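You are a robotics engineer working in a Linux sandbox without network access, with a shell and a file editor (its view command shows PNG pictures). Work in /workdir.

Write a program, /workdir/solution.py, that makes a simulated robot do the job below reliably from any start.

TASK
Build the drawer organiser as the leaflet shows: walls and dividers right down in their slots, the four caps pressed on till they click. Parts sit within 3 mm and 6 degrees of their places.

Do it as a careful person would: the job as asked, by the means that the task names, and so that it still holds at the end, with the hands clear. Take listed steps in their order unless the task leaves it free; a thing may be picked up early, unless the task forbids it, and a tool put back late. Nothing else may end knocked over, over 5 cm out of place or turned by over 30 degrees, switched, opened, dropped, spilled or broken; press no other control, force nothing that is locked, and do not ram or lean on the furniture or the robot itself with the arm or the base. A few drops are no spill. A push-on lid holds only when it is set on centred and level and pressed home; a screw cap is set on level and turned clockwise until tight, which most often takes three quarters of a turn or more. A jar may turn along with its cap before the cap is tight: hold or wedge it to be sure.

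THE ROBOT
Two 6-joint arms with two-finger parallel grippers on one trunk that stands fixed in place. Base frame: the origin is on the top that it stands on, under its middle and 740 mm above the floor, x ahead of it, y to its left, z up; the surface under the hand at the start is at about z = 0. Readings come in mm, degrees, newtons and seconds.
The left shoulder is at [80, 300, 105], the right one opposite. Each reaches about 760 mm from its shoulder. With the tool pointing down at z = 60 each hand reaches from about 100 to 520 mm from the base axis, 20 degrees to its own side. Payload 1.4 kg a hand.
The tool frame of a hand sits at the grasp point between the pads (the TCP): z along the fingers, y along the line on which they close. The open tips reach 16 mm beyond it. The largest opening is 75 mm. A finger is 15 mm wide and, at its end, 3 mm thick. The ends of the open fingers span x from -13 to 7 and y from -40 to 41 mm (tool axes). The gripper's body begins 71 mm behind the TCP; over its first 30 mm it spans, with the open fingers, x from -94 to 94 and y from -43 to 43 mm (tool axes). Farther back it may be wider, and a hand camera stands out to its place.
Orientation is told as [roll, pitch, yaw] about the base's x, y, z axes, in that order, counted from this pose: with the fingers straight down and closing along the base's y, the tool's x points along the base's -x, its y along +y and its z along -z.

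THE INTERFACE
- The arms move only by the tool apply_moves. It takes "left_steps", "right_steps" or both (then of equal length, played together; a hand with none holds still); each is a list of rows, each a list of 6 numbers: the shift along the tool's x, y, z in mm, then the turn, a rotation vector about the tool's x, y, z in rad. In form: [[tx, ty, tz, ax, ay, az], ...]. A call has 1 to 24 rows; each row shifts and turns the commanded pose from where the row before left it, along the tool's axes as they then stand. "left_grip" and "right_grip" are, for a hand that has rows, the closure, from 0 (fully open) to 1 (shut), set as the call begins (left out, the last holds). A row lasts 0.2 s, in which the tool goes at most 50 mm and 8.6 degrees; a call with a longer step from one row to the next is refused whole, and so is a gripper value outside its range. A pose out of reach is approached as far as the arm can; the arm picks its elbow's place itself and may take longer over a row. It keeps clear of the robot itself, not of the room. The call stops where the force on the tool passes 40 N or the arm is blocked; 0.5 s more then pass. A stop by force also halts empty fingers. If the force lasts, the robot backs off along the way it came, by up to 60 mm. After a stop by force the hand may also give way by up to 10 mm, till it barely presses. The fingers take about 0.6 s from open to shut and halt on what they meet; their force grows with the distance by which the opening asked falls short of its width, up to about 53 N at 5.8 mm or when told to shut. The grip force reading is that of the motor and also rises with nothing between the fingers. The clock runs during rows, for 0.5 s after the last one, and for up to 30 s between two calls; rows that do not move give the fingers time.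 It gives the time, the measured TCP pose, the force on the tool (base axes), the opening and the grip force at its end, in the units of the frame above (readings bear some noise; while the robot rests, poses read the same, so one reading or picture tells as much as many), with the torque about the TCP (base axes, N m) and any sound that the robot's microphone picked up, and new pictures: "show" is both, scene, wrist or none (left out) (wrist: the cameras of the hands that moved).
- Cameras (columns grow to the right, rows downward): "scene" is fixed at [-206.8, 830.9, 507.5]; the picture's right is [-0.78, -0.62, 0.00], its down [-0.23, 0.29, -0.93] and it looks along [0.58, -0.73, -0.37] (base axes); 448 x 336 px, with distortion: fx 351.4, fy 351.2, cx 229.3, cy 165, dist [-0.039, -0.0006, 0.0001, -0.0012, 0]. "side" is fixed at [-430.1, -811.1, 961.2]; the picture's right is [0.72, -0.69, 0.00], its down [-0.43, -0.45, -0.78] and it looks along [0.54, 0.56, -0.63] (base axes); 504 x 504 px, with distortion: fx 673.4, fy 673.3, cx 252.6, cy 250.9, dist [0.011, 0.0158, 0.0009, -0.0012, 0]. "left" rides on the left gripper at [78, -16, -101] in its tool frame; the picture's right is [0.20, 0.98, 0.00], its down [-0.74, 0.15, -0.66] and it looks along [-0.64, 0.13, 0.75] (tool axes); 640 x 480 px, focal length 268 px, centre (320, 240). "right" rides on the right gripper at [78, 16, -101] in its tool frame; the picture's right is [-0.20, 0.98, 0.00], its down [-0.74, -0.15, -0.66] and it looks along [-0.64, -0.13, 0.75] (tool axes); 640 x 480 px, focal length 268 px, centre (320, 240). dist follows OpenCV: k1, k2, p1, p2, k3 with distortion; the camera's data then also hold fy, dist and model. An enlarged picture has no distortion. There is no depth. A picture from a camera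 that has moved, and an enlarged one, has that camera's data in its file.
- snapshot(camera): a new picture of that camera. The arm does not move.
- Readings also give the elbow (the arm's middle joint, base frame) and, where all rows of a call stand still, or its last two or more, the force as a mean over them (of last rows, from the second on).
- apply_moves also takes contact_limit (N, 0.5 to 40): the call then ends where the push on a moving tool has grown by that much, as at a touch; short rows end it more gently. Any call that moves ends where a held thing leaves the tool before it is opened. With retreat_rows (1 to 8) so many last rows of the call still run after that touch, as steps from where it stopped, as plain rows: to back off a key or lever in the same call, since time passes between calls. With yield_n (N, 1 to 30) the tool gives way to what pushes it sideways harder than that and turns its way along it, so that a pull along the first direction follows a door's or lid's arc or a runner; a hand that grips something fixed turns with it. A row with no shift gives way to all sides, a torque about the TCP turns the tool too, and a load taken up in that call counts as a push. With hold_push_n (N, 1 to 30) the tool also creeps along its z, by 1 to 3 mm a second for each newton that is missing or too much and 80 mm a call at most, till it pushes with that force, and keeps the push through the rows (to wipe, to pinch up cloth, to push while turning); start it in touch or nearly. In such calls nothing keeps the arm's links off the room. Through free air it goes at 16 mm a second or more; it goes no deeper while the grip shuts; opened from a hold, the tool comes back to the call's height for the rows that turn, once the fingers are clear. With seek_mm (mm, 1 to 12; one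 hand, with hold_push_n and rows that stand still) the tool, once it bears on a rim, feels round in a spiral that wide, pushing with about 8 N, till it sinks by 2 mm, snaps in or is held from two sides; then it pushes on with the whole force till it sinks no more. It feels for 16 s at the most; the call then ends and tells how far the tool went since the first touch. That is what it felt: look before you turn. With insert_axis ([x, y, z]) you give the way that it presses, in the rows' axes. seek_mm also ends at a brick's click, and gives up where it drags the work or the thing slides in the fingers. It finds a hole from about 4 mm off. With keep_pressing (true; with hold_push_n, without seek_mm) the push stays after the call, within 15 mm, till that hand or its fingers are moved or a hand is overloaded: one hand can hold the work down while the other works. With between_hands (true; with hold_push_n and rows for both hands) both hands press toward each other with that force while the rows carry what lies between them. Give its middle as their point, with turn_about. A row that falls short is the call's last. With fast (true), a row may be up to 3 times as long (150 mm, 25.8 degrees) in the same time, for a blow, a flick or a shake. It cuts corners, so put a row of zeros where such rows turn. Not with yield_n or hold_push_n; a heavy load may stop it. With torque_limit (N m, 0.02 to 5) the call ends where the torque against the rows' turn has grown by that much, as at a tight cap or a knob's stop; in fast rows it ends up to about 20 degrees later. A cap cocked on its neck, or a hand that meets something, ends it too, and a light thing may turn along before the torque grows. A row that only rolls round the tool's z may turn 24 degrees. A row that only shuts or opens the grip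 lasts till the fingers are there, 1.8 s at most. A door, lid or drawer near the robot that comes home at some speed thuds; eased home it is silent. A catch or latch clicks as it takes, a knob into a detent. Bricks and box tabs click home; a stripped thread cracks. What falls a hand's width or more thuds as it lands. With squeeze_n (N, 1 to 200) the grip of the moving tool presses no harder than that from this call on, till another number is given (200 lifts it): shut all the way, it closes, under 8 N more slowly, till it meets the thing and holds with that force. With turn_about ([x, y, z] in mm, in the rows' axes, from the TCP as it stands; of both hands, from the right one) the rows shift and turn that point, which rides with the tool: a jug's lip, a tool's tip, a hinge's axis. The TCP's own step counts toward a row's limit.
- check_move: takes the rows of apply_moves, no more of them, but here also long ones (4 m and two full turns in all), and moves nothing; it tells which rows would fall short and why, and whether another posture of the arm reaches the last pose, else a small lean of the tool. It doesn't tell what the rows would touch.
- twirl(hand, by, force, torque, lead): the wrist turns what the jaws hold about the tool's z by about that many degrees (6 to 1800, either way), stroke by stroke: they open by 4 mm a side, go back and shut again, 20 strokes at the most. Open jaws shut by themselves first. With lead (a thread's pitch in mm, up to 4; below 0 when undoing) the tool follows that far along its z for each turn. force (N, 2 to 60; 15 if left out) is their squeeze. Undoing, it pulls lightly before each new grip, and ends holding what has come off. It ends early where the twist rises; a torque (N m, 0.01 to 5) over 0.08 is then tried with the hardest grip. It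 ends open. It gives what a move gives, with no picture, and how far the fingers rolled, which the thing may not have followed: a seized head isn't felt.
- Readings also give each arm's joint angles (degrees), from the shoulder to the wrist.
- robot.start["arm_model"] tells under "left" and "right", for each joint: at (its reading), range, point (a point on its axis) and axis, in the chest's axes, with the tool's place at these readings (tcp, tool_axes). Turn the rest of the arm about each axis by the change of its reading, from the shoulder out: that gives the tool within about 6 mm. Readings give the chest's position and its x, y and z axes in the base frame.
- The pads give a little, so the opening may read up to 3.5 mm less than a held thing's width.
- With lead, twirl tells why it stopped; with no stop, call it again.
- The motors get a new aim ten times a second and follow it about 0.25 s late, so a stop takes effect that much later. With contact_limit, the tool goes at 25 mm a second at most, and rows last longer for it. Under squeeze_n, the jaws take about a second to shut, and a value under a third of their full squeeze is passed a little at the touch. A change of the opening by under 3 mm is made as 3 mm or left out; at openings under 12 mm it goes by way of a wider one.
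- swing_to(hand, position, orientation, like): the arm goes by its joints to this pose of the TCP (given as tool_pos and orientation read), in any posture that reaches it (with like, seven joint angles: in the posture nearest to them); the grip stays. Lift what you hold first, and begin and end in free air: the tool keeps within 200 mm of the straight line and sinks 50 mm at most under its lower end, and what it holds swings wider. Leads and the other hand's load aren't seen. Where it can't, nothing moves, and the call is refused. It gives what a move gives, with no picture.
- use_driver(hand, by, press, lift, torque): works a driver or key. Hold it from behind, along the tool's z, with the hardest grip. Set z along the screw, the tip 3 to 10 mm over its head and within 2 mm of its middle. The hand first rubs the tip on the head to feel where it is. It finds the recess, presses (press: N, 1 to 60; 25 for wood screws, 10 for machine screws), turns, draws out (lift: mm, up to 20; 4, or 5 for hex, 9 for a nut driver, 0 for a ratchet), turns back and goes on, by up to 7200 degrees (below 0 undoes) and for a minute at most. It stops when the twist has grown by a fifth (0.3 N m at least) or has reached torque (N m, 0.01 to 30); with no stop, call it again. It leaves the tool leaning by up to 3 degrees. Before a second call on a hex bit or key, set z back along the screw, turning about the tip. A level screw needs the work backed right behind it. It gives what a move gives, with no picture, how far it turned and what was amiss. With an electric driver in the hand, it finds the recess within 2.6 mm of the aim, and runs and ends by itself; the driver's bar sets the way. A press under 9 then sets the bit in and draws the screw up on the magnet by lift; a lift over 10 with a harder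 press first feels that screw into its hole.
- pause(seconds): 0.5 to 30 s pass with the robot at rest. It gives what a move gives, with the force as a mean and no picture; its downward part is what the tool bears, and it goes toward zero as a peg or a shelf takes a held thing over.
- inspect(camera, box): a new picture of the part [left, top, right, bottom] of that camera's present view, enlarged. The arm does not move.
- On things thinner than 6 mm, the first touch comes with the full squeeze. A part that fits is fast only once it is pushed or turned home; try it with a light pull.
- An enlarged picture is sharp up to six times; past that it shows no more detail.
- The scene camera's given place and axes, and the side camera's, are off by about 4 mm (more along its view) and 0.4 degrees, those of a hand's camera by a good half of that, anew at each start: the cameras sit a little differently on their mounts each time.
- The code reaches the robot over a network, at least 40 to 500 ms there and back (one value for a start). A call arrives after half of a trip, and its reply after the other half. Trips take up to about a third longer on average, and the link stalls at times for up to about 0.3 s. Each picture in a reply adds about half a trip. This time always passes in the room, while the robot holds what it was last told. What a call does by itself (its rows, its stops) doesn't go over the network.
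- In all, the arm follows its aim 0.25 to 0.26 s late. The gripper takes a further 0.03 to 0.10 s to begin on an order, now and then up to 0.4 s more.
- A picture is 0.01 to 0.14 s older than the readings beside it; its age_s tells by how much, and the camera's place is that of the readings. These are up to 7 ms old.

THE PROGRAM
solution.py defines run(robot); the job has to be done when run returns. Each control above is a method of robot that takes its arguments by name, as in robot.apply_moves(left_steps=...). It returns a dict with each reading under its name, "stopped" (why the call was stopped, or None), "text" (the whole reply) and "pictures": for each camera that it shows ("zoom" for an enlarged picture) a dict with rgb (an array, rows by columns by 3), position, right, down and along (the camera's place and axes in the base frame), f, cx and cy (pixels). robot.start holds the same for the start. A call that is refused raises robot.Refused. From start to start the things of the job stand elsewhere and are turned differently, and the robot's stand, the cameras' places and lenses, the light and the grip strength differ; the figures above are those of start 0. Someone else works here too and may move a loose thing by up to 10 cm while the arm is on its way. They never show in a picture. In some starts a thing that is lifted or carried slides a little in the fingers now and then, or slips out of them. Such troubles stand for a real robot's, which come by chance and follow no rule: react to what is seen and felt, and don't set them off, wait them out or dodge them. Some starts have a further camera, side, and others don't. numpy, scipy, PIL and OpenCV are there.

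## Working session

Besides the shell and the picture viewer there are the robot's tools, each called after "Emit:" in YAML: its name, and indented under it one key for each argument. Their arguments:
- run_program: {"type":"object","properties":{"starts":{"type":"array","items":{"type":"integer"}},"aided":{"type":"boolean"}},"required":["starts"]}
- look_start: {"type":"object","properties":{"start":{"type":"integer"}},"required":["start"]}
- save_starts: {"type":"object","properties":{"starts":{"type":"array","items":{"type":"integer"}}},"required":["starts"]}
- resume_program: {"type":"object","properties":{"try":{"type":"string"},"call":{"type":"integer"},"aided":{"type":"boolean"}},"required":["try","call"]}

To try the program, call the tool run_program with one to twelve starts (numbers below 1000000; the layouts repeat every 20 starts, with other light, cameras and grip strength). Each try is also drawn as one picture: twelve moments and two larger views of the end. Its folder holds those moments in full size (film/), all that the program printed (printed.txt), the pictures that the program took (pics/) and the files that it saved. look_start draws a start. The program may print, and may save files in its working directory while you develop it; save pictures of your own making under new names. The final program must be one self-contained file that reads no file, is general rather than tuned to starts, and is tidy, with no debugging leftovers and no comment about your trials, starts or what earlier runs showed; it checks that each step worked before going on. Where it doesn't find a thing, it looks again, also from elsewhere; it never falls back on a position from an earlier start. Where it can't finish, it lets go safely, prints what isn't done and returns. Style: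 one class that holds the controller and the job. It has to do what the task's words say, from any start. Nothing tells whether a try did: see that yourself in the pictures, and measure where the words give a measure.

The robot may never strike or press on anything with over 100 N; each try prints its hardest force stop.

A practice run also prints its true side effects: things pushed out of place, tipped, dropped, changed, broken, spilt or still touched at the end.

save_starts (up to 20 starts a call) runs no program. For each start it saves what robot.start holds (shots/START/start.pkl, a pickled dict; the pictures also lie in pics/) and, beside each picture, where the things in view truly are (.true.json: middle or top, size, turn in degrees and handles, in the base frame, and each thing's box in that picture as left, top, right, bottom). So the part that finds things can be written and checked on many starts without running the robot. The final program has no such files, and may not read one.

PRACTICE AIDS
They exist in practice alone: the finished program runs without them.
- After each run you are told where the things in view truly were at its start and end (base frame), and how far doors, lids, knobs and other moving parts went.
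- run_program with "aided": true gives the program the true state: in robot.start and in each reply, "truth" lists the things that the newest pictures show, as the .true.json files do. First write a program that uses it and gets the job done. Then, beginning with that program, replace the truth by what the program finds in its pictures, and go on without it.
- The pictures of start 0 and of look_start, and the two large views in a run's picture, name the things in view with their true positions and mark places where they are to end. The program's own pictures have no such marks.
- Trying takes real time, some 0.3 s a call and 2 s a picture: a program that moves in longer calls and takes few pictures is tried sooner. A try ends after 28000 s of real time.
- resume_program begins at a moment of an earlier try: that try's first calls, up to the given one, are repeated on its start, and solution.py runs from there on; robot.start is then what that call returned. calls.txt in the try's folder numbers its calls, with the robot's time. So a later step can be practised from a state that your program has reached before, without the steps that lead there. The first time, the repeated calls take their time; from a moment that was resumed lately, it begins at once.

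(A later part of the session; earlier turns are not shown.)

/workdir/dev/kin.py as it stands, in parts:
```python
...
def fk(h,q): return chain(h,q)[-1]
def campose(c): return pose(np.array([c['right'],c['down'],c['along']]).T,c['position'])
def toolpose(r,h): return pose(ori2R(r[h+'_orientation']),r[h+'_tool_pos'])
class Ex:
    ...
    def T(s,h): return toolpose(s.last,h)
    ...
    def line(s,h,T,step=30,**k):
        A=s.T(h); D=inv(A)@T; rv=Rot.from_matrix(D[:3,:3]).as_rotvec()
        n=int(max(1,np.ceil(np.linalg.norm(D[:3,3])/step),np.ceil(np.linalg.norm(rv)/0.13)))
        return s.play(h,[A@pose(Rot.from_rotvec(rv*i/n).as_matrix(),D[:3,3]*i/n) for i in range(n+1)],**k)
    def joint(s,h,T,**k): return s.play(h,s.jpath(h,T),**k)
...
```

```bash
cd /workdir/dev; export OMP_NUM_THREADS=1 OPENBLAS_NUM_THREADS=1; cat > plot.py <<'E'
import cv2,numpy as np
COL=[(200,0,0),(0,0,220),(0,150,0),(0,140,200),(160,0,160),(120,120,0)]
def plot(series,w=900,h=160,line=True,title=''):
    im=np.full((h,w,3),255,np.uint8); S=[(np.arange(len(s)),np.array(s)) if not isinstance(s,tuple) else s for s in series]
    X=np.concatenate([s[0] for s in S]);Y=np.concatenate([s[1] for s in S]); x0,x1,y0,y1=X.min(),X.max(),Y.min(),Y.max()
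    f=lambda x,y:(int(45+(x-x0)/(x1-x0+1e-9)*(w-55)),int(h-14-(y-y0)/(y1-y0+1e-9)*(h-24)))
    cv2.line(im,f(x0,0),f(x1,0),(190,190,190))
    for y in(y0,y1): cv2.putText(im,'%.2f'%y,(0,f(0,y)[1]+4),0,.4,(0,0,0))
    for x in np.linspace(x0,x1,5): cv2.putText(im,'%.1f'%x,(f(x,0)[0]-20,h-2),0,.35,(0,0,0))
    cv2.putText(im,title,(60,12),0,.45,(0,0,0))
    for s,c in zip(S,COL):
        P=[f(*p) for p in zip(*s)]
        for p in P: cv2.circle(im,p,2,c,-1)
        if line: cv2.polylines(im,[np.int32(P)],False,c)
    return im
E
sed -i '/matplotlib/d; /^f,a=/,$d' t.py; cat >> t.py <<'E'
from plot import *
cv2.imwrite('m.png',np.vstack([np.hstack([plot([e[:130,j],np.clip(np.diff(Q[:130,j],prepend=0),-.7,.7)],1200),plot([(e[:-1,j],-TAU[:-1,j])],300,line=False)]) for j in range(6)]))
for j in range(6): print(j,np.polyfit(np.radians(e[125:-1,j]),-TAU[125:-1,j],1))
E
python3 t.py
```

```text
[-0.14  0.28  1.1  -0.13  0.29  0.02]
[0.11 0.22 0.24 0.22 0.25 0.19] [0.11 0.22 0.24 0.22 0.25 0.18] [-0.    0.   -0.01 -0.01  0.    0.  ]
0 [82.86 -0.03]
1 [106.9   -0.14]
2 [80.32 -0.08]
3 [8.76 0.34]
4 [15.92  0.1 ]
5 [8.45 0.03]
```

View /workdir/dev/m.png

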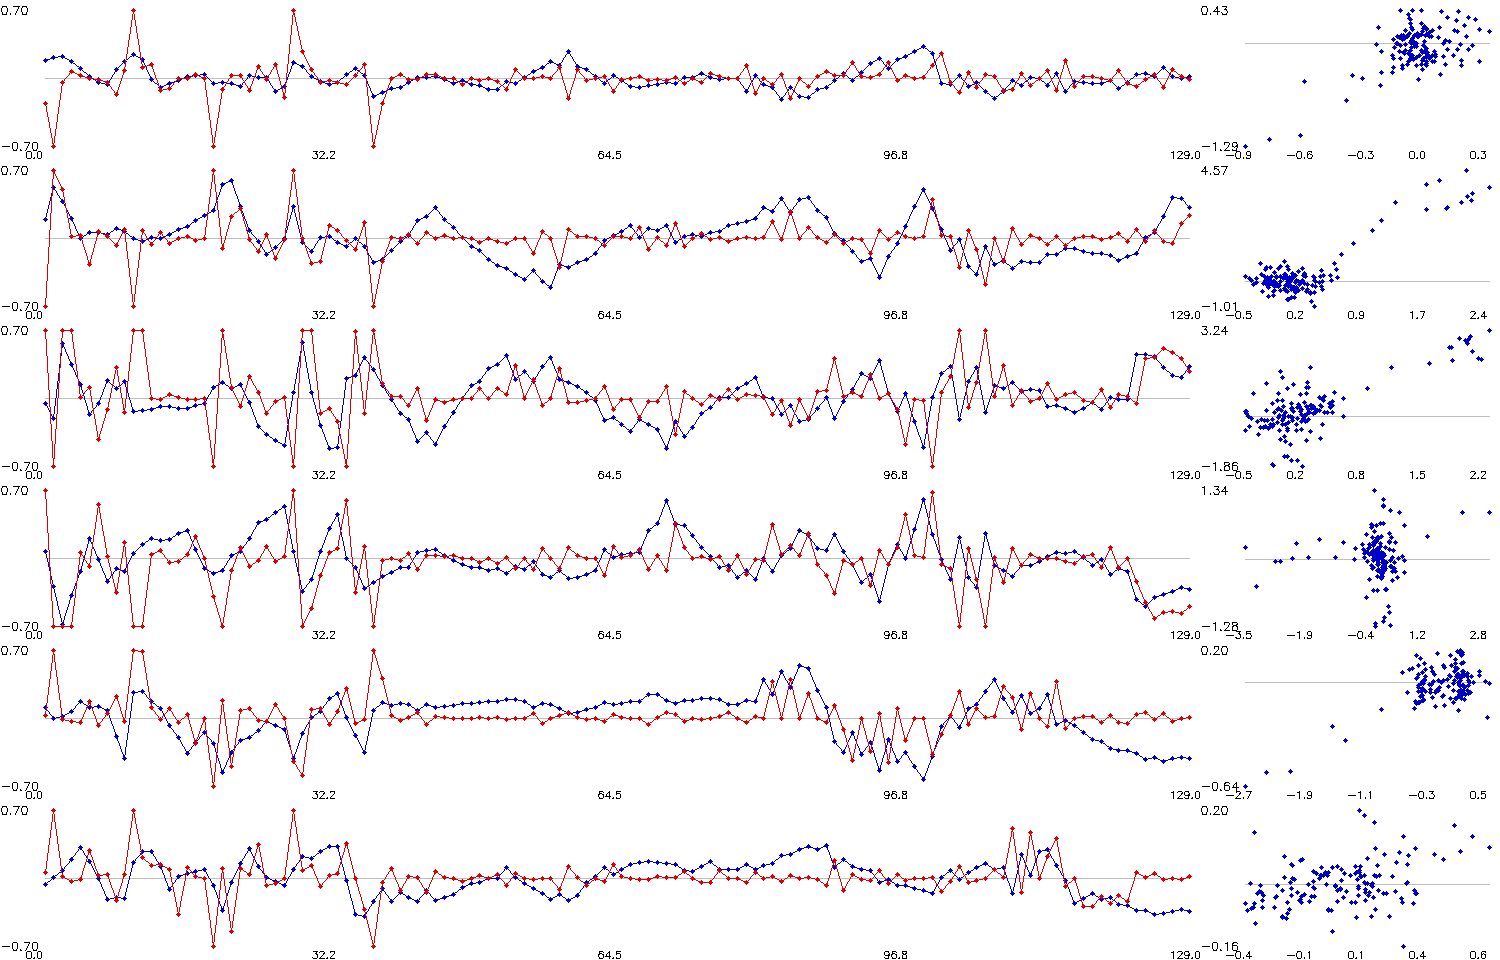

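```bash
cd /workdir
pip list 2>/dev/null | head -30
mkdir -p dev/src; cat > dev/src/a_geometry.py <<'E'
"""Builds the drawer organiser with two soft arms and their hand cameras.

Lengths are in mm and poses are 4 x 4 matrices; joint angles are in degrees, twists in radians.
The world frame is the base frame with the table top at z = 0.
"""
from itertools import product
from types import SimpleNamespace as Record

import cv2
import numpy as np
from scipy.linalg import block_diag
from scipy.spatial.transform import Rotation

RAD = np.pi / 180
EYE = np.eye(4)


# ---------------------------------------------------------------------------------------------
# Poses (all of these also take stacks)

def pose(rotation=np.eye(3), position=(0, 0, 0)):
    rotation, position = np.asarray(rotation), np.asarray(position)
    out = np.zeros(np.broadcast_shapes(rotation.shape[:-2], position.shape[:-1]) + (4, 4))
    out[..., :3, :3], out[..., :3, 3], out[..., 3, 3] = rotation, position, 1
    return out


def shift(x=0, y=0, z=0):
    return pose(position=np.stack(np.broadcast_arrays(x, y, z), -1))


def turn(axis, degrees):
    angle = np.radians(degrees)
    i, j = {"x": (1, 2), "y": (2, 0), "z": (0, 1)}[axis]
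    out = np.tile(EYE, np.shape(angle) + (1, 1))
    out[..., i, i] = out[..., j, j] = np.cos(angle)
    out[..., j, i], out[..., i, j] = np.sin(angle), -np.sin(angle)
    return out


def inverse(T):
    back = np.swapaxes(T[..., :3, :3], -1, -2)
    return pose(back, -(back @ T[..., :3, 3:])[..., 0])


def carry(T, points):
    return points @ np.swapaxes(T[..., :3, :3], -1, -2) + T[..., None, :3, 3]


def twist(step, centre=np.zeros(3)):
    """The motion that turns by step[3:] about centre and shifts it by step[:3]."""
    step = np.asarray(step, float)
    rotation = Rotation.from_rotvec(step[..., 3:]).as_matrix()
    return pose(rotation, centre + step[..., :3] - (rotation @ centre[..., None])[..., 0])


def untwist(T, centre=np.zeros(3)):
    return np.concatenate([T[..., :3, :3] @ centre + T[..., :3, 3] - centre,
                           Rotation.from_matrix(T[..., :3, :3]).as_rotvec()], -1)


def screws(frame, centre):
    """Columns: the twists about centre for 1 mm along and 1 degree about each axis of frame."""
    axes = frame[:3, :3]
    return np.block([[axes, np.cross(axes.T, centre - frame[:3, 3]).T * RAD],
                     [0 * axes, axes * RAD]])


def angle_between(A, B):
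    cosine = ((A[..., :3, :3] * B[..., :3, :3]).sum((-1, -2)) - 1) / 2
    return np.degrees(np.arccos(np.clip(cosine, -1, 1)))


def norm(vectors):
    return np.sqrt((vectors * vectors).sum(-1))


# ---------------------------------------------------------------------------------------------
# The arm

SIDE = {"left": 1, "right": -1}
DOWN = turn("y", 180)
UPPER_ARM, FOREARM, WRIST, ELBOW_BEND = 264.0, 252.3, 74.0, 13.76
TCP = np.array([44.0, 0, 166.3])
JOINT_AXES = [2, 1, 1, 1, 0, 2]
JOINT_LOW = np.array([-140, -88, 2, -88, -88, -118])
JOINT_HIGH = np.array([140, 118, 175, 88, 88, 118])
STIFFNESS = np.array([80, 80, 80, 10, 10, 10]) * RAD  # N m per degree

# One arm's calibration: joint offsets, sag under the hand's weight, backlash, a local rest
# that fades as the joints travel, the camera's mount, and the arm's foot.
OFFSET, SAG, PLAY, LOCAL, MOUNT, FOOT = (slice(i, i + 6) for i in range(0, 36, 6))
ARM_DOUBT = np.array([1.2, .6, .8, 2.5, 2, 3, .01, .4, .6, 1.5, 1.5, .3,
                      .1, .03, .03, .04, .04, .08, .04, .04, .05, .08, .08, .08,
                      1.5, 1.5, 4, .25, .25, .25, 4, 4, 5, .7, .9, .01])
CAMERA = {hand: pose(Rotation.from_matrix([[.2029 * s, -.7386, -.6429], [.9792, .153 * s, .1332 * s],
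                                           [0, -.6566, .7543]]).as_matrix(), (78, -16 * s, -101))
          for hand, s in SIDE.items()}


def links(hand, joints):
    """The frames of the six joints and of the tool."""
    a, b, c, d, e, f = np.moveaxis(np.asarray(joints, float), -1, 0)
    frames = [shift(60, 300 * SIDE[hand], 105) @ turn("z", a)]
    for step in (shift(20) @ turn("y", b), shift(z=UPPER_ARM) @ turn("y", c - ELBOW_BEND),
                 shift(z=FOREARM) @ turn("y", d + ELBOW_BEND - 180),
                 shift(z=-WRIST) @ turn("x", e), turn("z", f), DOWN @ shift(*TCP)):
        frames.append(frames[-1] @ step)
    return frames


def solve_joints(hand, tool):
    """The joint angles that put the tool there; NaN beyond the arm's length."""
    wrist = tool[..., :3, 3] - tool[..., :3, :3] @ TCP - [60, 300 * SIDE[hand], 105]
    swing = np.arctan2(wrist[..., 1], wrist[..., 0])
    rest = turn("z", -swing / RAD) @ tool @ DOWN
    pitch = np.arctan2(rest[..., 0, 2], rest[..., 2, 2])
    lean = np.arcsin(np.clip(-rest[..., 1, 2], -1, 1))
    roll = np.arctan2(rest[..., 1, 0], rest[..., 1, 1])
    out = norm(wrist[..., :2]) - 20 + WRIST * np.sin(pitch)
    up = wrist[..., 2] + WRIST * np.cos(pitch)
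    cosine = (out ** 2 + up ** 2 - UPPER_ARM ** 2 - FOREARM ** 2) / (2 * UPPER_ARM * FOREARM)
    elbow = np.arccos(np.where(np.abs(cosine) < .97, cosine, np.nan))
    shoulder = np.arctan2(out, up) - np.arctan2(FOREARM * np.sin(elbow),
                                                UPPER_ARM + FOREARM * np.cos(elbow))
    joints = np.stack([swing, shoulder, elbow, pitch + np.pi - shoulder - elbow, lean, roll], -1)
    return joints / RAD + [0, 0, ELBOW_BEND, -ELBOW_BEND, 0, 0]


def joint_room(joints):
    return np.nan_to_num(np.minimum(joints - JOINT_LOW, JOINT_HIGH - joints).min(-1), nan=-99)


def jacobian(frames, centre):
    """Columns: the twists about centre for one degree of each joint."""
    return np.array([screws(frame, centre)[:, 3 + axis]
                     for frame, axis in zip(frames, JOINT_AXES)]).T


def weight_levers(hand, joints):
    """How far the hand's weight acts from each joint's axis, in metres."""
    frames = links(hand, joints)
    weight = (frames[-1] @ [-40, 0, -110, 1])[..., :3]
    return np.stack([np.cross(frame[..., :3, axis], frame[..., :3, 3] - weight)[..., 2]
                     for frame, axis in zip(frames, JOINT_AXES)], -1) / 1000


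def tool_reading(reply, hand):
    rotation = Rotation.from_euler("xyz", reply[hand + "_orientation"], degrees=True)
    return pose(rotation.as_matrix(), reply[hand + "_tool_pos"]) @ DOWN

E
cd dev; cat > t.py <<'E'
import sys,pickle; exec(open('src/a_geometry.py').read())
import kin
q=np.array([10,20,80,40,-20,50.]); print(np.abs(links('left',q)[-1]-kin.fk('left',q)).max(), solve_joints('left',links('left',q)[-1]), weight_levers('left',q))
log,pics=pickle.load(open('../runs/006_start5/log.pkl','rb'))
ims=[]
F=[(5.5,16,3),(-7,16,3),(6.5,-10,8),(-31,-10,8),(-45,-25,13),(6.5,-52,24),(-70,-52,24),(6.5,-62,24)]
for p in pics[6:11:2]:
    im=cv2.resize(np.uint8(255*(p['pic']['rgb'][...,::-1]/255)**.6),None,fx=1,fy=1); w=p['read']['right_grip_width']
    for s in(1,-1):
        P=np.array([(x,s*(w/2+t*k),z) for x,z,t in F for k in(0,1)]); C=carry(inverse(CAMERA['right']),P); u=C[:,:2]/C[:,2:]*268+[319.5,239.5]
        cv2.polylines(im,[cv2.convexHull(np.int32(u))],True,(0,255,0))
    ims.append(im)
cv2.imwrite('m.png',np.hstack(ims))
E
python3 t.py
```

```text
2.842170943040401e-14 [ 10.  20.  80.  40. -20.  50.] [ 0.          0.42097974  0.33068642  0.0789295   0.01695649 -0.00264326]
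```

View /workdir/dev/m.png

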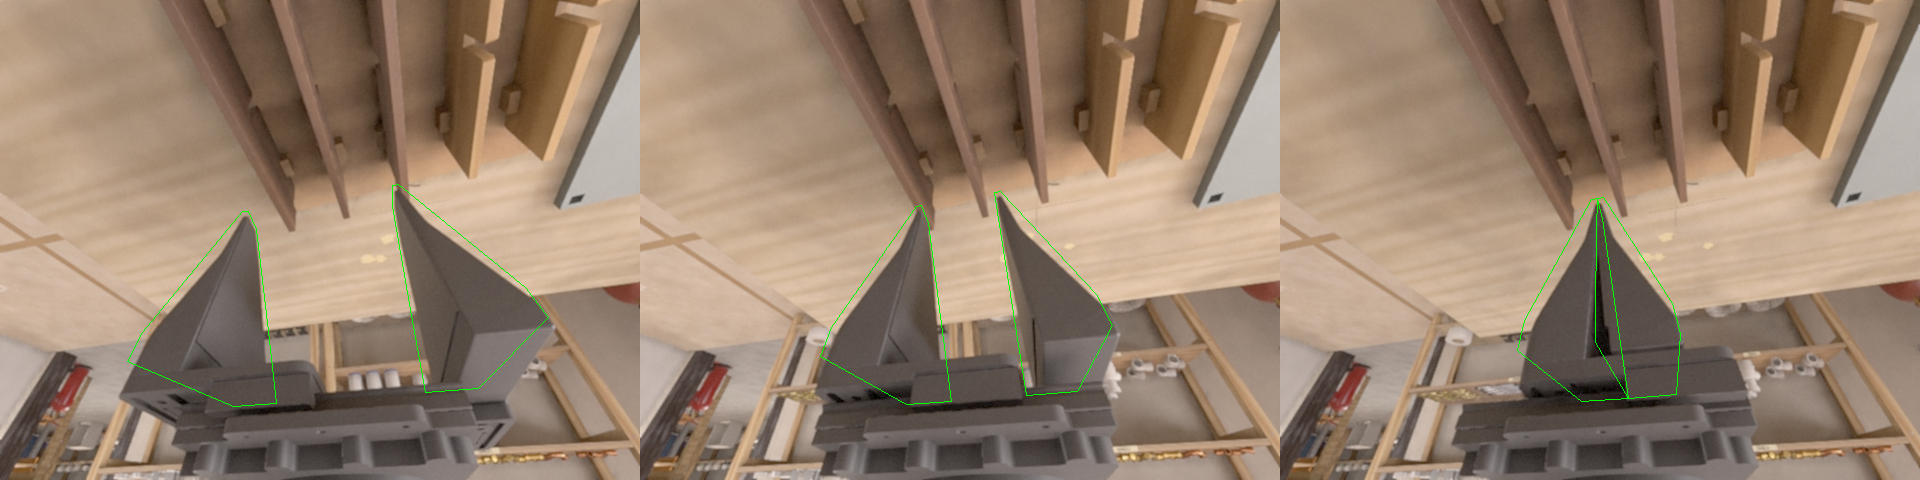

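```bash
cd /workdir/dev; cat > src/b_shapes.py <<'E'

# ---------------------------------------------------------------------------------------------
# Shapes: edges to match in pictures, and boxes that hide things and must not be hit

def square(half_x, half_y, z, x=0, y=0):
    return [(x + a * half_x, y + b * half_y, z) for a, b in ((1, 1), (-1, 1), (-1, -1), (1, -1))]


def loft(*loops):
    """The edges of closed loops and of the bars that join each loop to the next."""
    rims = [(loop[i - 1], loop[i]) for loop in loops for i in range(len(loop))]
    return rims + [bar for a, b in zip(loops, loops[1:]) for bar in zip(a, b)]


def make_shape(edges, boxes, spacing):
    points, directions = [], []
    for a, b in np.array(edges, float):
        length = norm(b - a)
        if length > 2.5:
            count = max(2, round(length / spacing))
            points.append(a + np.outer((np.arange(count) + .75) / (count + .5), b - a))
            directions.append(np.tile((b - a) / length, (count, 1)))
    boxes = np.array(boxes, float)
    low, high = boxes[:, 0].min(0), boxes[:, 1].max(0)
    return Record(edges=np.array(edges, float), points=np.vstack(points), boxes=boxes,
                  directions=np.vstack(directions), middle=(low + high) / 2,
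                  radius=norm(high - low) / 2, sight=None)


def bottom_shape():
    edges = loft(square(135, 100, 0), square(135, 100, 12))
    for x, y, _ in square(123, 88, 0):
        edges += loft(square(6.3, 6.3, 12, x, y)) * 2
    return make_shape(edges, [[(-135, -100, 0), (135, 100, 12)]], 4)


def post_shape():
    """Grooves face +x and +y; z = 0 is the shoulder over the peg."""
    g = 3.3
    outline = [(-12, -12), (12, -12), (12, -g), (6, -g), (6, g), (12, g),
               (12, 12), (g, 12), (g, 6), (-g, 6), (-g, 12), (-12, 12)]
    edges = (loft(*([(x, y, z) for x, y in outline] for z in (0, 55))) + loft(square(4.2, 4.2, 55))
             + loft(square(6, 6, 0), square(6, 6, -7.5), square(4.5, 4.5, -9)))
    return make_shape(edges, [[(-12, -12, 0), (12, -g, 55)], [(-12, -12, 0), (-g, 12, 55)],
                              [(g, g, 0), (12, 12, 55)], [(-6, -6, -7.5), (6, 6, 55)],
                              [(-4.5, -4.5, -9), (4.5, 4.5, 0)]], 2.5)


def cap_shape():
    edges = loft(square(12, 12, 0), square(12, 12, 9)) + loft(square(4, 4, 0), square(4, 4, -8))
    return make_shape(edges, [[(-12, -12, 0), (12, 12, 9)], [(-4, -4, -8), (4, 4, 1)]], 2)


def panel_shape(length, foot, top_notches=(), low_notches=()):
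    """A 6 mm board along x; its lower half is foot long."""
    def notch(x, z, way):
        return [(x + a * way, z - b * way) for a, b in
                ((4.75, 0), (3.25, 1.5), (3.25, 27.5), (-3.25, 27.5), (-3.25, 1.5), (-4.75, 0))]

    def half(end, notches):
        stops = [-end, *(x + side for x in notches for side in (-3.25, 3.25)), end]
        return zip(stops[::2], stops[1::2])

    end = [(foot / 2 - 1.5, 0), (foot / 2, 1.5)]
    end += [(foot / 2, 27.5), (length / 2, 27.5)] * (length > foot) + [(length / 2, 55)]
    outline = ([p for x in low_notches for p in notch(x, 0, -1)] + end
               + [p for x in top_notches[::-1] for p in notch(x, 55, 1)]
               + [(-x, z) for x, z in end[::-1]])
    boxes = ([[(a, -3, 0), (b, 3, 28)] for a, b in half(foot / 2, low_notches)]
             + [[(a, -3, 27.5), (b, 3, 55)] for a, b in half(length / 2, top_notches)])
    return make_shape(loft(*([(x, y, z) for x, z in outline] for y in (-3, 3))), boxes, 4)


def joined(pieces):
    """One shape from (shape, pose) pairs that are square to each other."""
    edges = np.vstack([carry(T, shape.edges) for shape, T in pieces])
    boxes = np.vstack([np.sort(carry(T, shape.boxes), 1) for shape, T in pieces])
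    return make_shape(edges, boxes, 4)


def blocked(origins, targets, boxes):
    """Whether one of the boxes lies between each origin and its target."""
    way = targets - origins
    scale = 1 / np.where(np.abs(way) < 1e-9, 1e-9, way)[..., None, :]
    a = (boxes[:, 0] + .1 - origins[..., None, :]) * scale
    b = (boxes[:, 1] - .1 - origins[..., None, :]) * scale
    enter, leave = np.minimum(a, b).max(-1), np.maximum(a, b).min(-1)
    return ((enter < leave) & (enter < 1) & (leave > 0)).any(-1)


def sphere_points(count):
    z = 1 - (2 * np.arange(count) + 1) / count
    angle = np.arange(count) * np.pi * (3 - 5 ** .5)
    return np.c_[np.sqrt(1 - z * z) * np.cos(angle), np.sqrt(1 - z * z) * np.sin(angle), z]


COMPASS = sphere_points(300)


def sight_table(shape):
    """A thinned set of the shape's edge points, and which of them show from each COMPASS way."""
    if shape.sight is None:
        pick = np.random.default_rng(0).permutation(len(shape.points))[:240]
        eyes = shape.middle + COMPASS * max(250, 2 * shape.radius)
        shows = ~blocked(eyes[:, None], shape.points[pick], shape.boxes)
        shape.sight = np.float32(shape.points[pick]), np.float32(shape.directions[pick]), shows
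    return shape.sight


BAYS = (-61.5, 0, 61.5)
SHAPES = {"bottom": bottom_shape(), "post": post_shape(), "cap": cap_shape(),
          "long wall": panel_shape(233, 233, BAYS), "short wall": panel_shape(163, 163, (0,)),
          "long divider": panel_shape(252, 239, BAYS),
          "cross divider": panel_shape(182, 169, (), (0,))}

E
cat > src/c_vision.py <<'E'

# ---------------------------------------------------------------------------------------------
# Matching shapes to pictures

FINGER_HULL = np.array([(x, thickness * outer, z) for outer in (0, 1) for x, z, thickness in (
    (5.5, 16, 3), (-7, 16, 3), (6.5, -10, 8), (-31, -10, 8), (-45, -25, 13), (6.5, -52, 24),
    (-70, -52, 24), (6.5, -68, 27))])


def make_view(picture, camera, hand, opening):
    """A hand camera's picture, with the gripper masked out."""
    image = cv2.GaussianBlur(np.float32(picture["rgb"]), (0, 0), .8)
    view = Record(image=image, focal=picture["f"], pose=CAMERA[hand], hand=hand, distances=None,
                  centre=np.array([picture["cx"], picture["cy"]]) - .5,
                  free=np.zeros(image.shape[:2], np.uint8))
    zoom = view.focal / 268
    view.free[2:-2, 2:-2] = 1
    outlines = [project(view, (FINGER_HULL + [0, opening / 2, 0]) * [1, side, 1])[0]
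                for side in (1, -1)]
    outlines.append(np.array(square(225, 100, 0, 0, 200))[:, :2] * zoom + view.centre)
    for outline in outlines:
        hull = cv2.convexHull(np.int32(outline))
        cv2.fillPoly(view.free, [hull], 0)
        cv2.polylines(view.free, [hull], True, 0, int(4 + 6 * zoom))
    view.pose = camera
    return view


def project(view, points):
    local = (points - view.pose[:3, 3]) @ view.pose[:3, :3]
    depth = np.maximum(local[..., 2], 1)
    return local[..., :2] / depth[..., None] * view.focal + view.centre, depth


def on_level(view, pixels, z):
    """Where the rays through these pixels meet the level z."""
    flat = (np.asarray(pixels, float) - view.centre) / view.focal
    rays = np.concatenate([flat, np.ones_like(flat[..., :1])], -1) @ view.pose[:3, :3].T
    return view.pose[:3, 3] + rays * (z - view.pose[2, 3]) / np.minimum(rays[..., 2:], -1e-3)


def pixel_index(view, columns, rows):
    height, width = view.free.shape
    return (np.clip(rows + .5, 0, height - 1).astype(np.int32) * width
            + np.clip(columns + .5, 0, width - 1).astype(np.int32))


def look_up(view, layer, points):
    pixels = project(view, points)[0]
    return layer.ravel()[pixel_index(view, pixels[..., 0], pixels[..., 1])]


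def edge_distances(view):
    """For eight directions, each pixel's distance to the next edge that runs that way."""
    if view.distances is None:
        dx, dy = (cv2.Sobel(view.image, cv2.CV_32F, *order) / 8 for order in ((1, 0), (0, 1)))
        xx, xy, yy = (cv2.GaussianBlur((a * b).sum(2), (0, 0), .7)
                      for a, b in ((dx, dx), (dx, dy), (dy, dy)))
        across, size = np.arctan2(2 * xy, xx - yy) / 2, np.hypot(2 * xy, xx - yy) ** .5
        crest = cv2.Canny(np.int16(100 * size * np.cos(across)), np.int16(100 * size * np.sin(across)),
                          1, 1, L2gradient=True) > 0
        contrast = size / (view.image.mean(2) + 30)
        crest &= (contrast > max(.015, 2.5 * np.median(contrast))) & (view.free > 0)
        way = across / np.pi * 8 + 4
        view.distances = np.stack([np.uint8(np.minimum(255, 4 * cv2.distanceTransform(
            np.uint8(~(crest & (np.abs((way - k + 4) % 8 - 4) < 1))), cv2.DIST_L2, 3)))
            for k in range(8)]).ravel()
    return view.distances


def support(views, shape, poses, slack):
    """For each pose, the share of the shape's edges that lie within about slack mm of an edge."""
    points, directions, shows = sight_table(shape)
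    hits = count = 0
    for view in views:
        local = np.float32(inverse(view.pose) @ poses)
        eye = inverse(local)[:, :3, 3] - shape.middle
        seen = shows[(eye @ COMPASS.T).argmax(1)]
        which, point = np.nonzero(seen)
        x, y, z = ((local[:, k, :3] @ points.T + local[:, k, 3:])[seen] for k in range(3))
        dx, dy, dz = ((local[:, k, :3] @ directions.T)[seen] for k in range(3))
        z = np.maximum(z, 1)
        x, y, focal = x / z, y / z, float(view.focal)
        way = np.rint(np.arctan2(dy - y * dz, dx - x * dz) * (8 / np.pi)).astype(np.int32) & 7
        index = pixel_index(view, x * focal + float(view.centre[0]), y * focal + float(view.centre[1]))
        miss = edge_distances(view)[way * view.free.size + index] / np.maximum(5, 4 * slack * focal / z)
        free = view.free.ravel()[index]
        hits = hits + np.bincount(which, free / (1 + miss * miss), len(poses))
        count = count + np.bincount(which, .15 + .85 * free, len(poses))
    return hits / count


def climb(score, poses, middle, spread, slack, keep=12, brood=60, rounds=6):
    """Improves the best poses by random steps that shrink; returns them, best first."""
    random = np.random.default_rng(0)
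    poses = poses[np.argsort(-score(poses, slack))[:keep]]
    for shrink in .62 ** np.arange(rounds):
        steps = random.normal(size=(len(poses), brood, spread.shape[1])) @ spread.T * shrink
        steps[:, 0] = 0
        centres = pose(position=carry(poses, middle[None]))
        trials = (centres @ twist(steps.reshape(-1, 6)).reshape(-1, brood, 4, 4)
                  @ inverse(centres) @ poses[:, None])
        scores = score(trials.reshape(-1, 4, 4), slack * shrink).reshape(-1, brood)
        poses, scores = trials[np.arange(len(poses)), scores.argmax(1)], scores.max(1)
    order = np.argsort(-scores)
    return poses[order], scores[order]


def visible_edges(view, shape, T, others=()):
    """Indices of the shape's edge points that the view shows."""
    points = carry(T, shape.points)
    index = np.flatnonzero(look_up(view, view.free, points))
    for cover, where in ((shape, T), *others):
        back = inverse(where)
        index = index[~blocked(carry(back, view.pose[None, :3, 3]), carry(back, points[index]),
                               cover.boxes)]
    return index


def edge_offsets(view, pixels, normals, reach):
    """Looks along each normal for edges; returns their offsets and how clear they are."""
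    steps = np.arange(-reach - 2, reach + 3)
    along = np.c_[normals[:, 1], -normals[:, 0]][:, None, None] * np.arange(-2, 3)[:, None]
    grid = np.float32(pixels[:, None, None] + steps[:, None, None] * normals[:, None, None] + along)
    patch = cv2.remap(view.image, grid.reshape(len(pixels), -1, 2), None, cv2.INTER_LINEAR,
                      borderMode=cv2.BORDER_REPLICATE).reshape(len(pixels), -1, 5, 3)
    profile = patch.mean(2)
    slope = norm(profile[:, 2:] - profile[:, :-2]) / 2
    before, here, after = slope[:, :-2], slope[:, 1:-1], slope[:, 2:]
    peak = np.clip((before - after) / (2 * np.minimum(before - 2 * here + after, -1e-6)), -.5, .5)
    slant = norm(patch[:, 2:-2, 4] - patch[:, 2:-2, 0]) / 4
    contrast = np.maximum(here - 1.5 * slant, 0) / (profile[:, 2:-2].mean(2) + 30)
    clear = contrast ** 2 / (contrast ** 2 + .02 ** 2)
    return steps[2:-2] + peak, np.where((here > before) & (here >= after), clear, 0)


def refine(views, shape, T, spread, others=(), reaches=(6, 4, 3, 2, 2)):
    """Fits the pose to the edges; spread's columns are the expected twists about its middle."""
    start, middle = T, carry(T, shape.middle[None])[0]
    state = np.zeros(spread.shape[1])
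    shown = [(view, visible_edges(view, shape, T, others)) for view in views]
    for reach in reaches:
        information, pull, hits, count = np.zeros((6, 6)), np.zeros(6), 0, 0
        for view, index in shown:
            if len(index) < 3:
                continue
            points = carry(T, shape.points[index])
            pixels, depth = project(view, points)
            along = project(view, points + .1 * shape.directions[index] @ T[:3, :3].T)[0] - pixels
            normals = np.c_[-along[:, 1], along[:, 0]] / (norm(along)[:, None] + 1e-9)
            offsets, weights = edge_offsets(view, pixels, normals, reach)
            near = 1 / (1 + (offsets / (.35 * reach)) ** 2)
            best = np.arange(len(index)), (weights * near).argmax(1)
            offsets, weights, near = offsets[best], weights[best], near[best]
            planes = np.c_[normals * view.focal, -(normals * (pixels - view.centre)).sum(1)]
            rows = planes @ view.pose[:3, :3].T / depth[:, None]
            rows = np.c_[rows, np.cross(points - middle - spread[:3] @ state, rows)]
            information += rows.T @ (rows * (weights * near ** 2)[:, None])
            pull += rows.T @ (weights * near ** 2 * offsets)
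            hits += (weights * (np.abs(offsets) < 1.2)).sum()
            count += len(index)
        state += np.linalg.solve(spread.T @ information @ spread + np.eye(len(state)),
                                 spread.T @ pull - state)
        T = twist(spread @ state, middle) @ start
    return Record(pose=T, quality=hits / max(count, 1), count=count, information=information,
                  strain=norm(state))


def doubts(x, y, z, roll, pitch, yaw, frame=EYE):
    """A spread from the doubts, in mm and degrees, along and about the axes of frame."""
    return block_diag(frame[:3, :3], frame[:3, :3] * RAD) * [x, y, z, roll, pitch, yaw]


def chroma(view):
    """Log brightness, blueness and greenness."""
    red, green, blue = np.moveaxis(np.log(view.image + 8), 2, 0)
    return np.dstack([green, blue - red, 2 * green - red - blue])

E
cat > dbg.py <<'E'
import glob,pickle,os,time
HERE=os.path.dirname(os.path.abspath('/workdir/dev/dbg.py'))
for f in sorted(glob.glob('/workdir/dev/src/*.py')): exec(compile(open(f).read(),f,'exec'))
np.set_printoptions(precision=2,suppress=True,linewidth=190); cv2.setNumThreads(1)
def canvas(v,k=1,g=.7): return cv2.resize(np.uint8(255*np.clip(v.image[...,::-1]/255.,0,1)**g),None,fx=k,fy=k,interpolation=cv2.INTER_CUBIC)
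def draw(v,pieces,k=1,img=None,col=(0,255,0),r=6):
    if img is None: img=canvas(v,k)
    for i,(sh,T) in enumerate(pieces):
        ix=visible_edges(v,sh,T,pieces[:i]+pieces[i+1:])
        for u in project(v,carry(T,sh.points[ix]))[0]: cv2.circle(img,tuple(np.int32(((u+.5)*k-.5)*8)),r,col,-1,cv2.LINE_AA,3)
    return img
def grid(ims,cols,out='/workdir/dev/m.png',size=None):
    if size: ims=[cv2.resize(i,size,interpolation=cv2.INTER_AREA) for i in ims]
    ims=list(ims)
    while len(ims)%cols: ims.append(ims[0]*0)
    cv2.imwrite(out,np.vstack([np.hstack(ims[i:i+cols]) for i in range(0,len(ims),cols)]))
def survey(s): return pickle.load(open(glob.glob(f'/workdir/runs/00[78]_start{s}/log.pkl')[0],'rb'))
def plane(v,T,x0,x1,y0,y1,k):
    X,Y=np.meshgrid(np.arange(x0,x1,1/k),np.arange(y1,y0,-1/k)); u=project(v,carry(T,np.dstack([X,Y,0*X])))[0]
    return cv2.remap(canvas(v),np.float32(u),None,cv2.INTER_CUBIC)
E
cat > t.py <<'E'
from dbg import *
ims=[]
for s in (20,21,28,31,35,39):
    log,pics=survey(s)
    for i in (1,):
        p=[p for p in pics if p['cam']=='left' and p['pic']['f']<270][i]
        v=make_view(p['pic'],tool_reading(p['read'],'left')@CAMERA['left'],'left',75); c=chroma(v)
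        P=on_level(v,np.dstack(np.meshgrid(np.arange(640),np.arange(480))),0); m=(v.free>0)&(P[...,0]>150)&(P[...,0]<600)&(abs(P[...,1])<500)
        t=np.median(c[m&(c[...,1]<np.median(c[m][:,1]))],0); print(s,t)
        c=c-t; ims+=[canvas(v,g=1),cv2.applyColorMap(np.uint8(np.clip(c[...,1]*160+100,0,255)),cv2.COLORMAP_TURBO),cv2.applyColorMap(np.uint8(np.clip(c[...,2]*300+128,0,255)),cv2.COLORMAP_TURBO)]
grid([i[:360,100:540] for i in ims],6,size=(330,270))
E
export OMP_NUM_THREADS=1 OPENBLAS_NUM_THREADS=1; python3 t.py
```

```text
20 [ 5.16 -0.4   0.07]
21 [ 5.02 -0.35  0.08]
28 [ 5.08 -0.32  0.14]
31 [ 4.96 -0.38  0.16]
35 [ 4.85 -0.41  0.06]
39 [ 5.25 -0.38  0.15]
```

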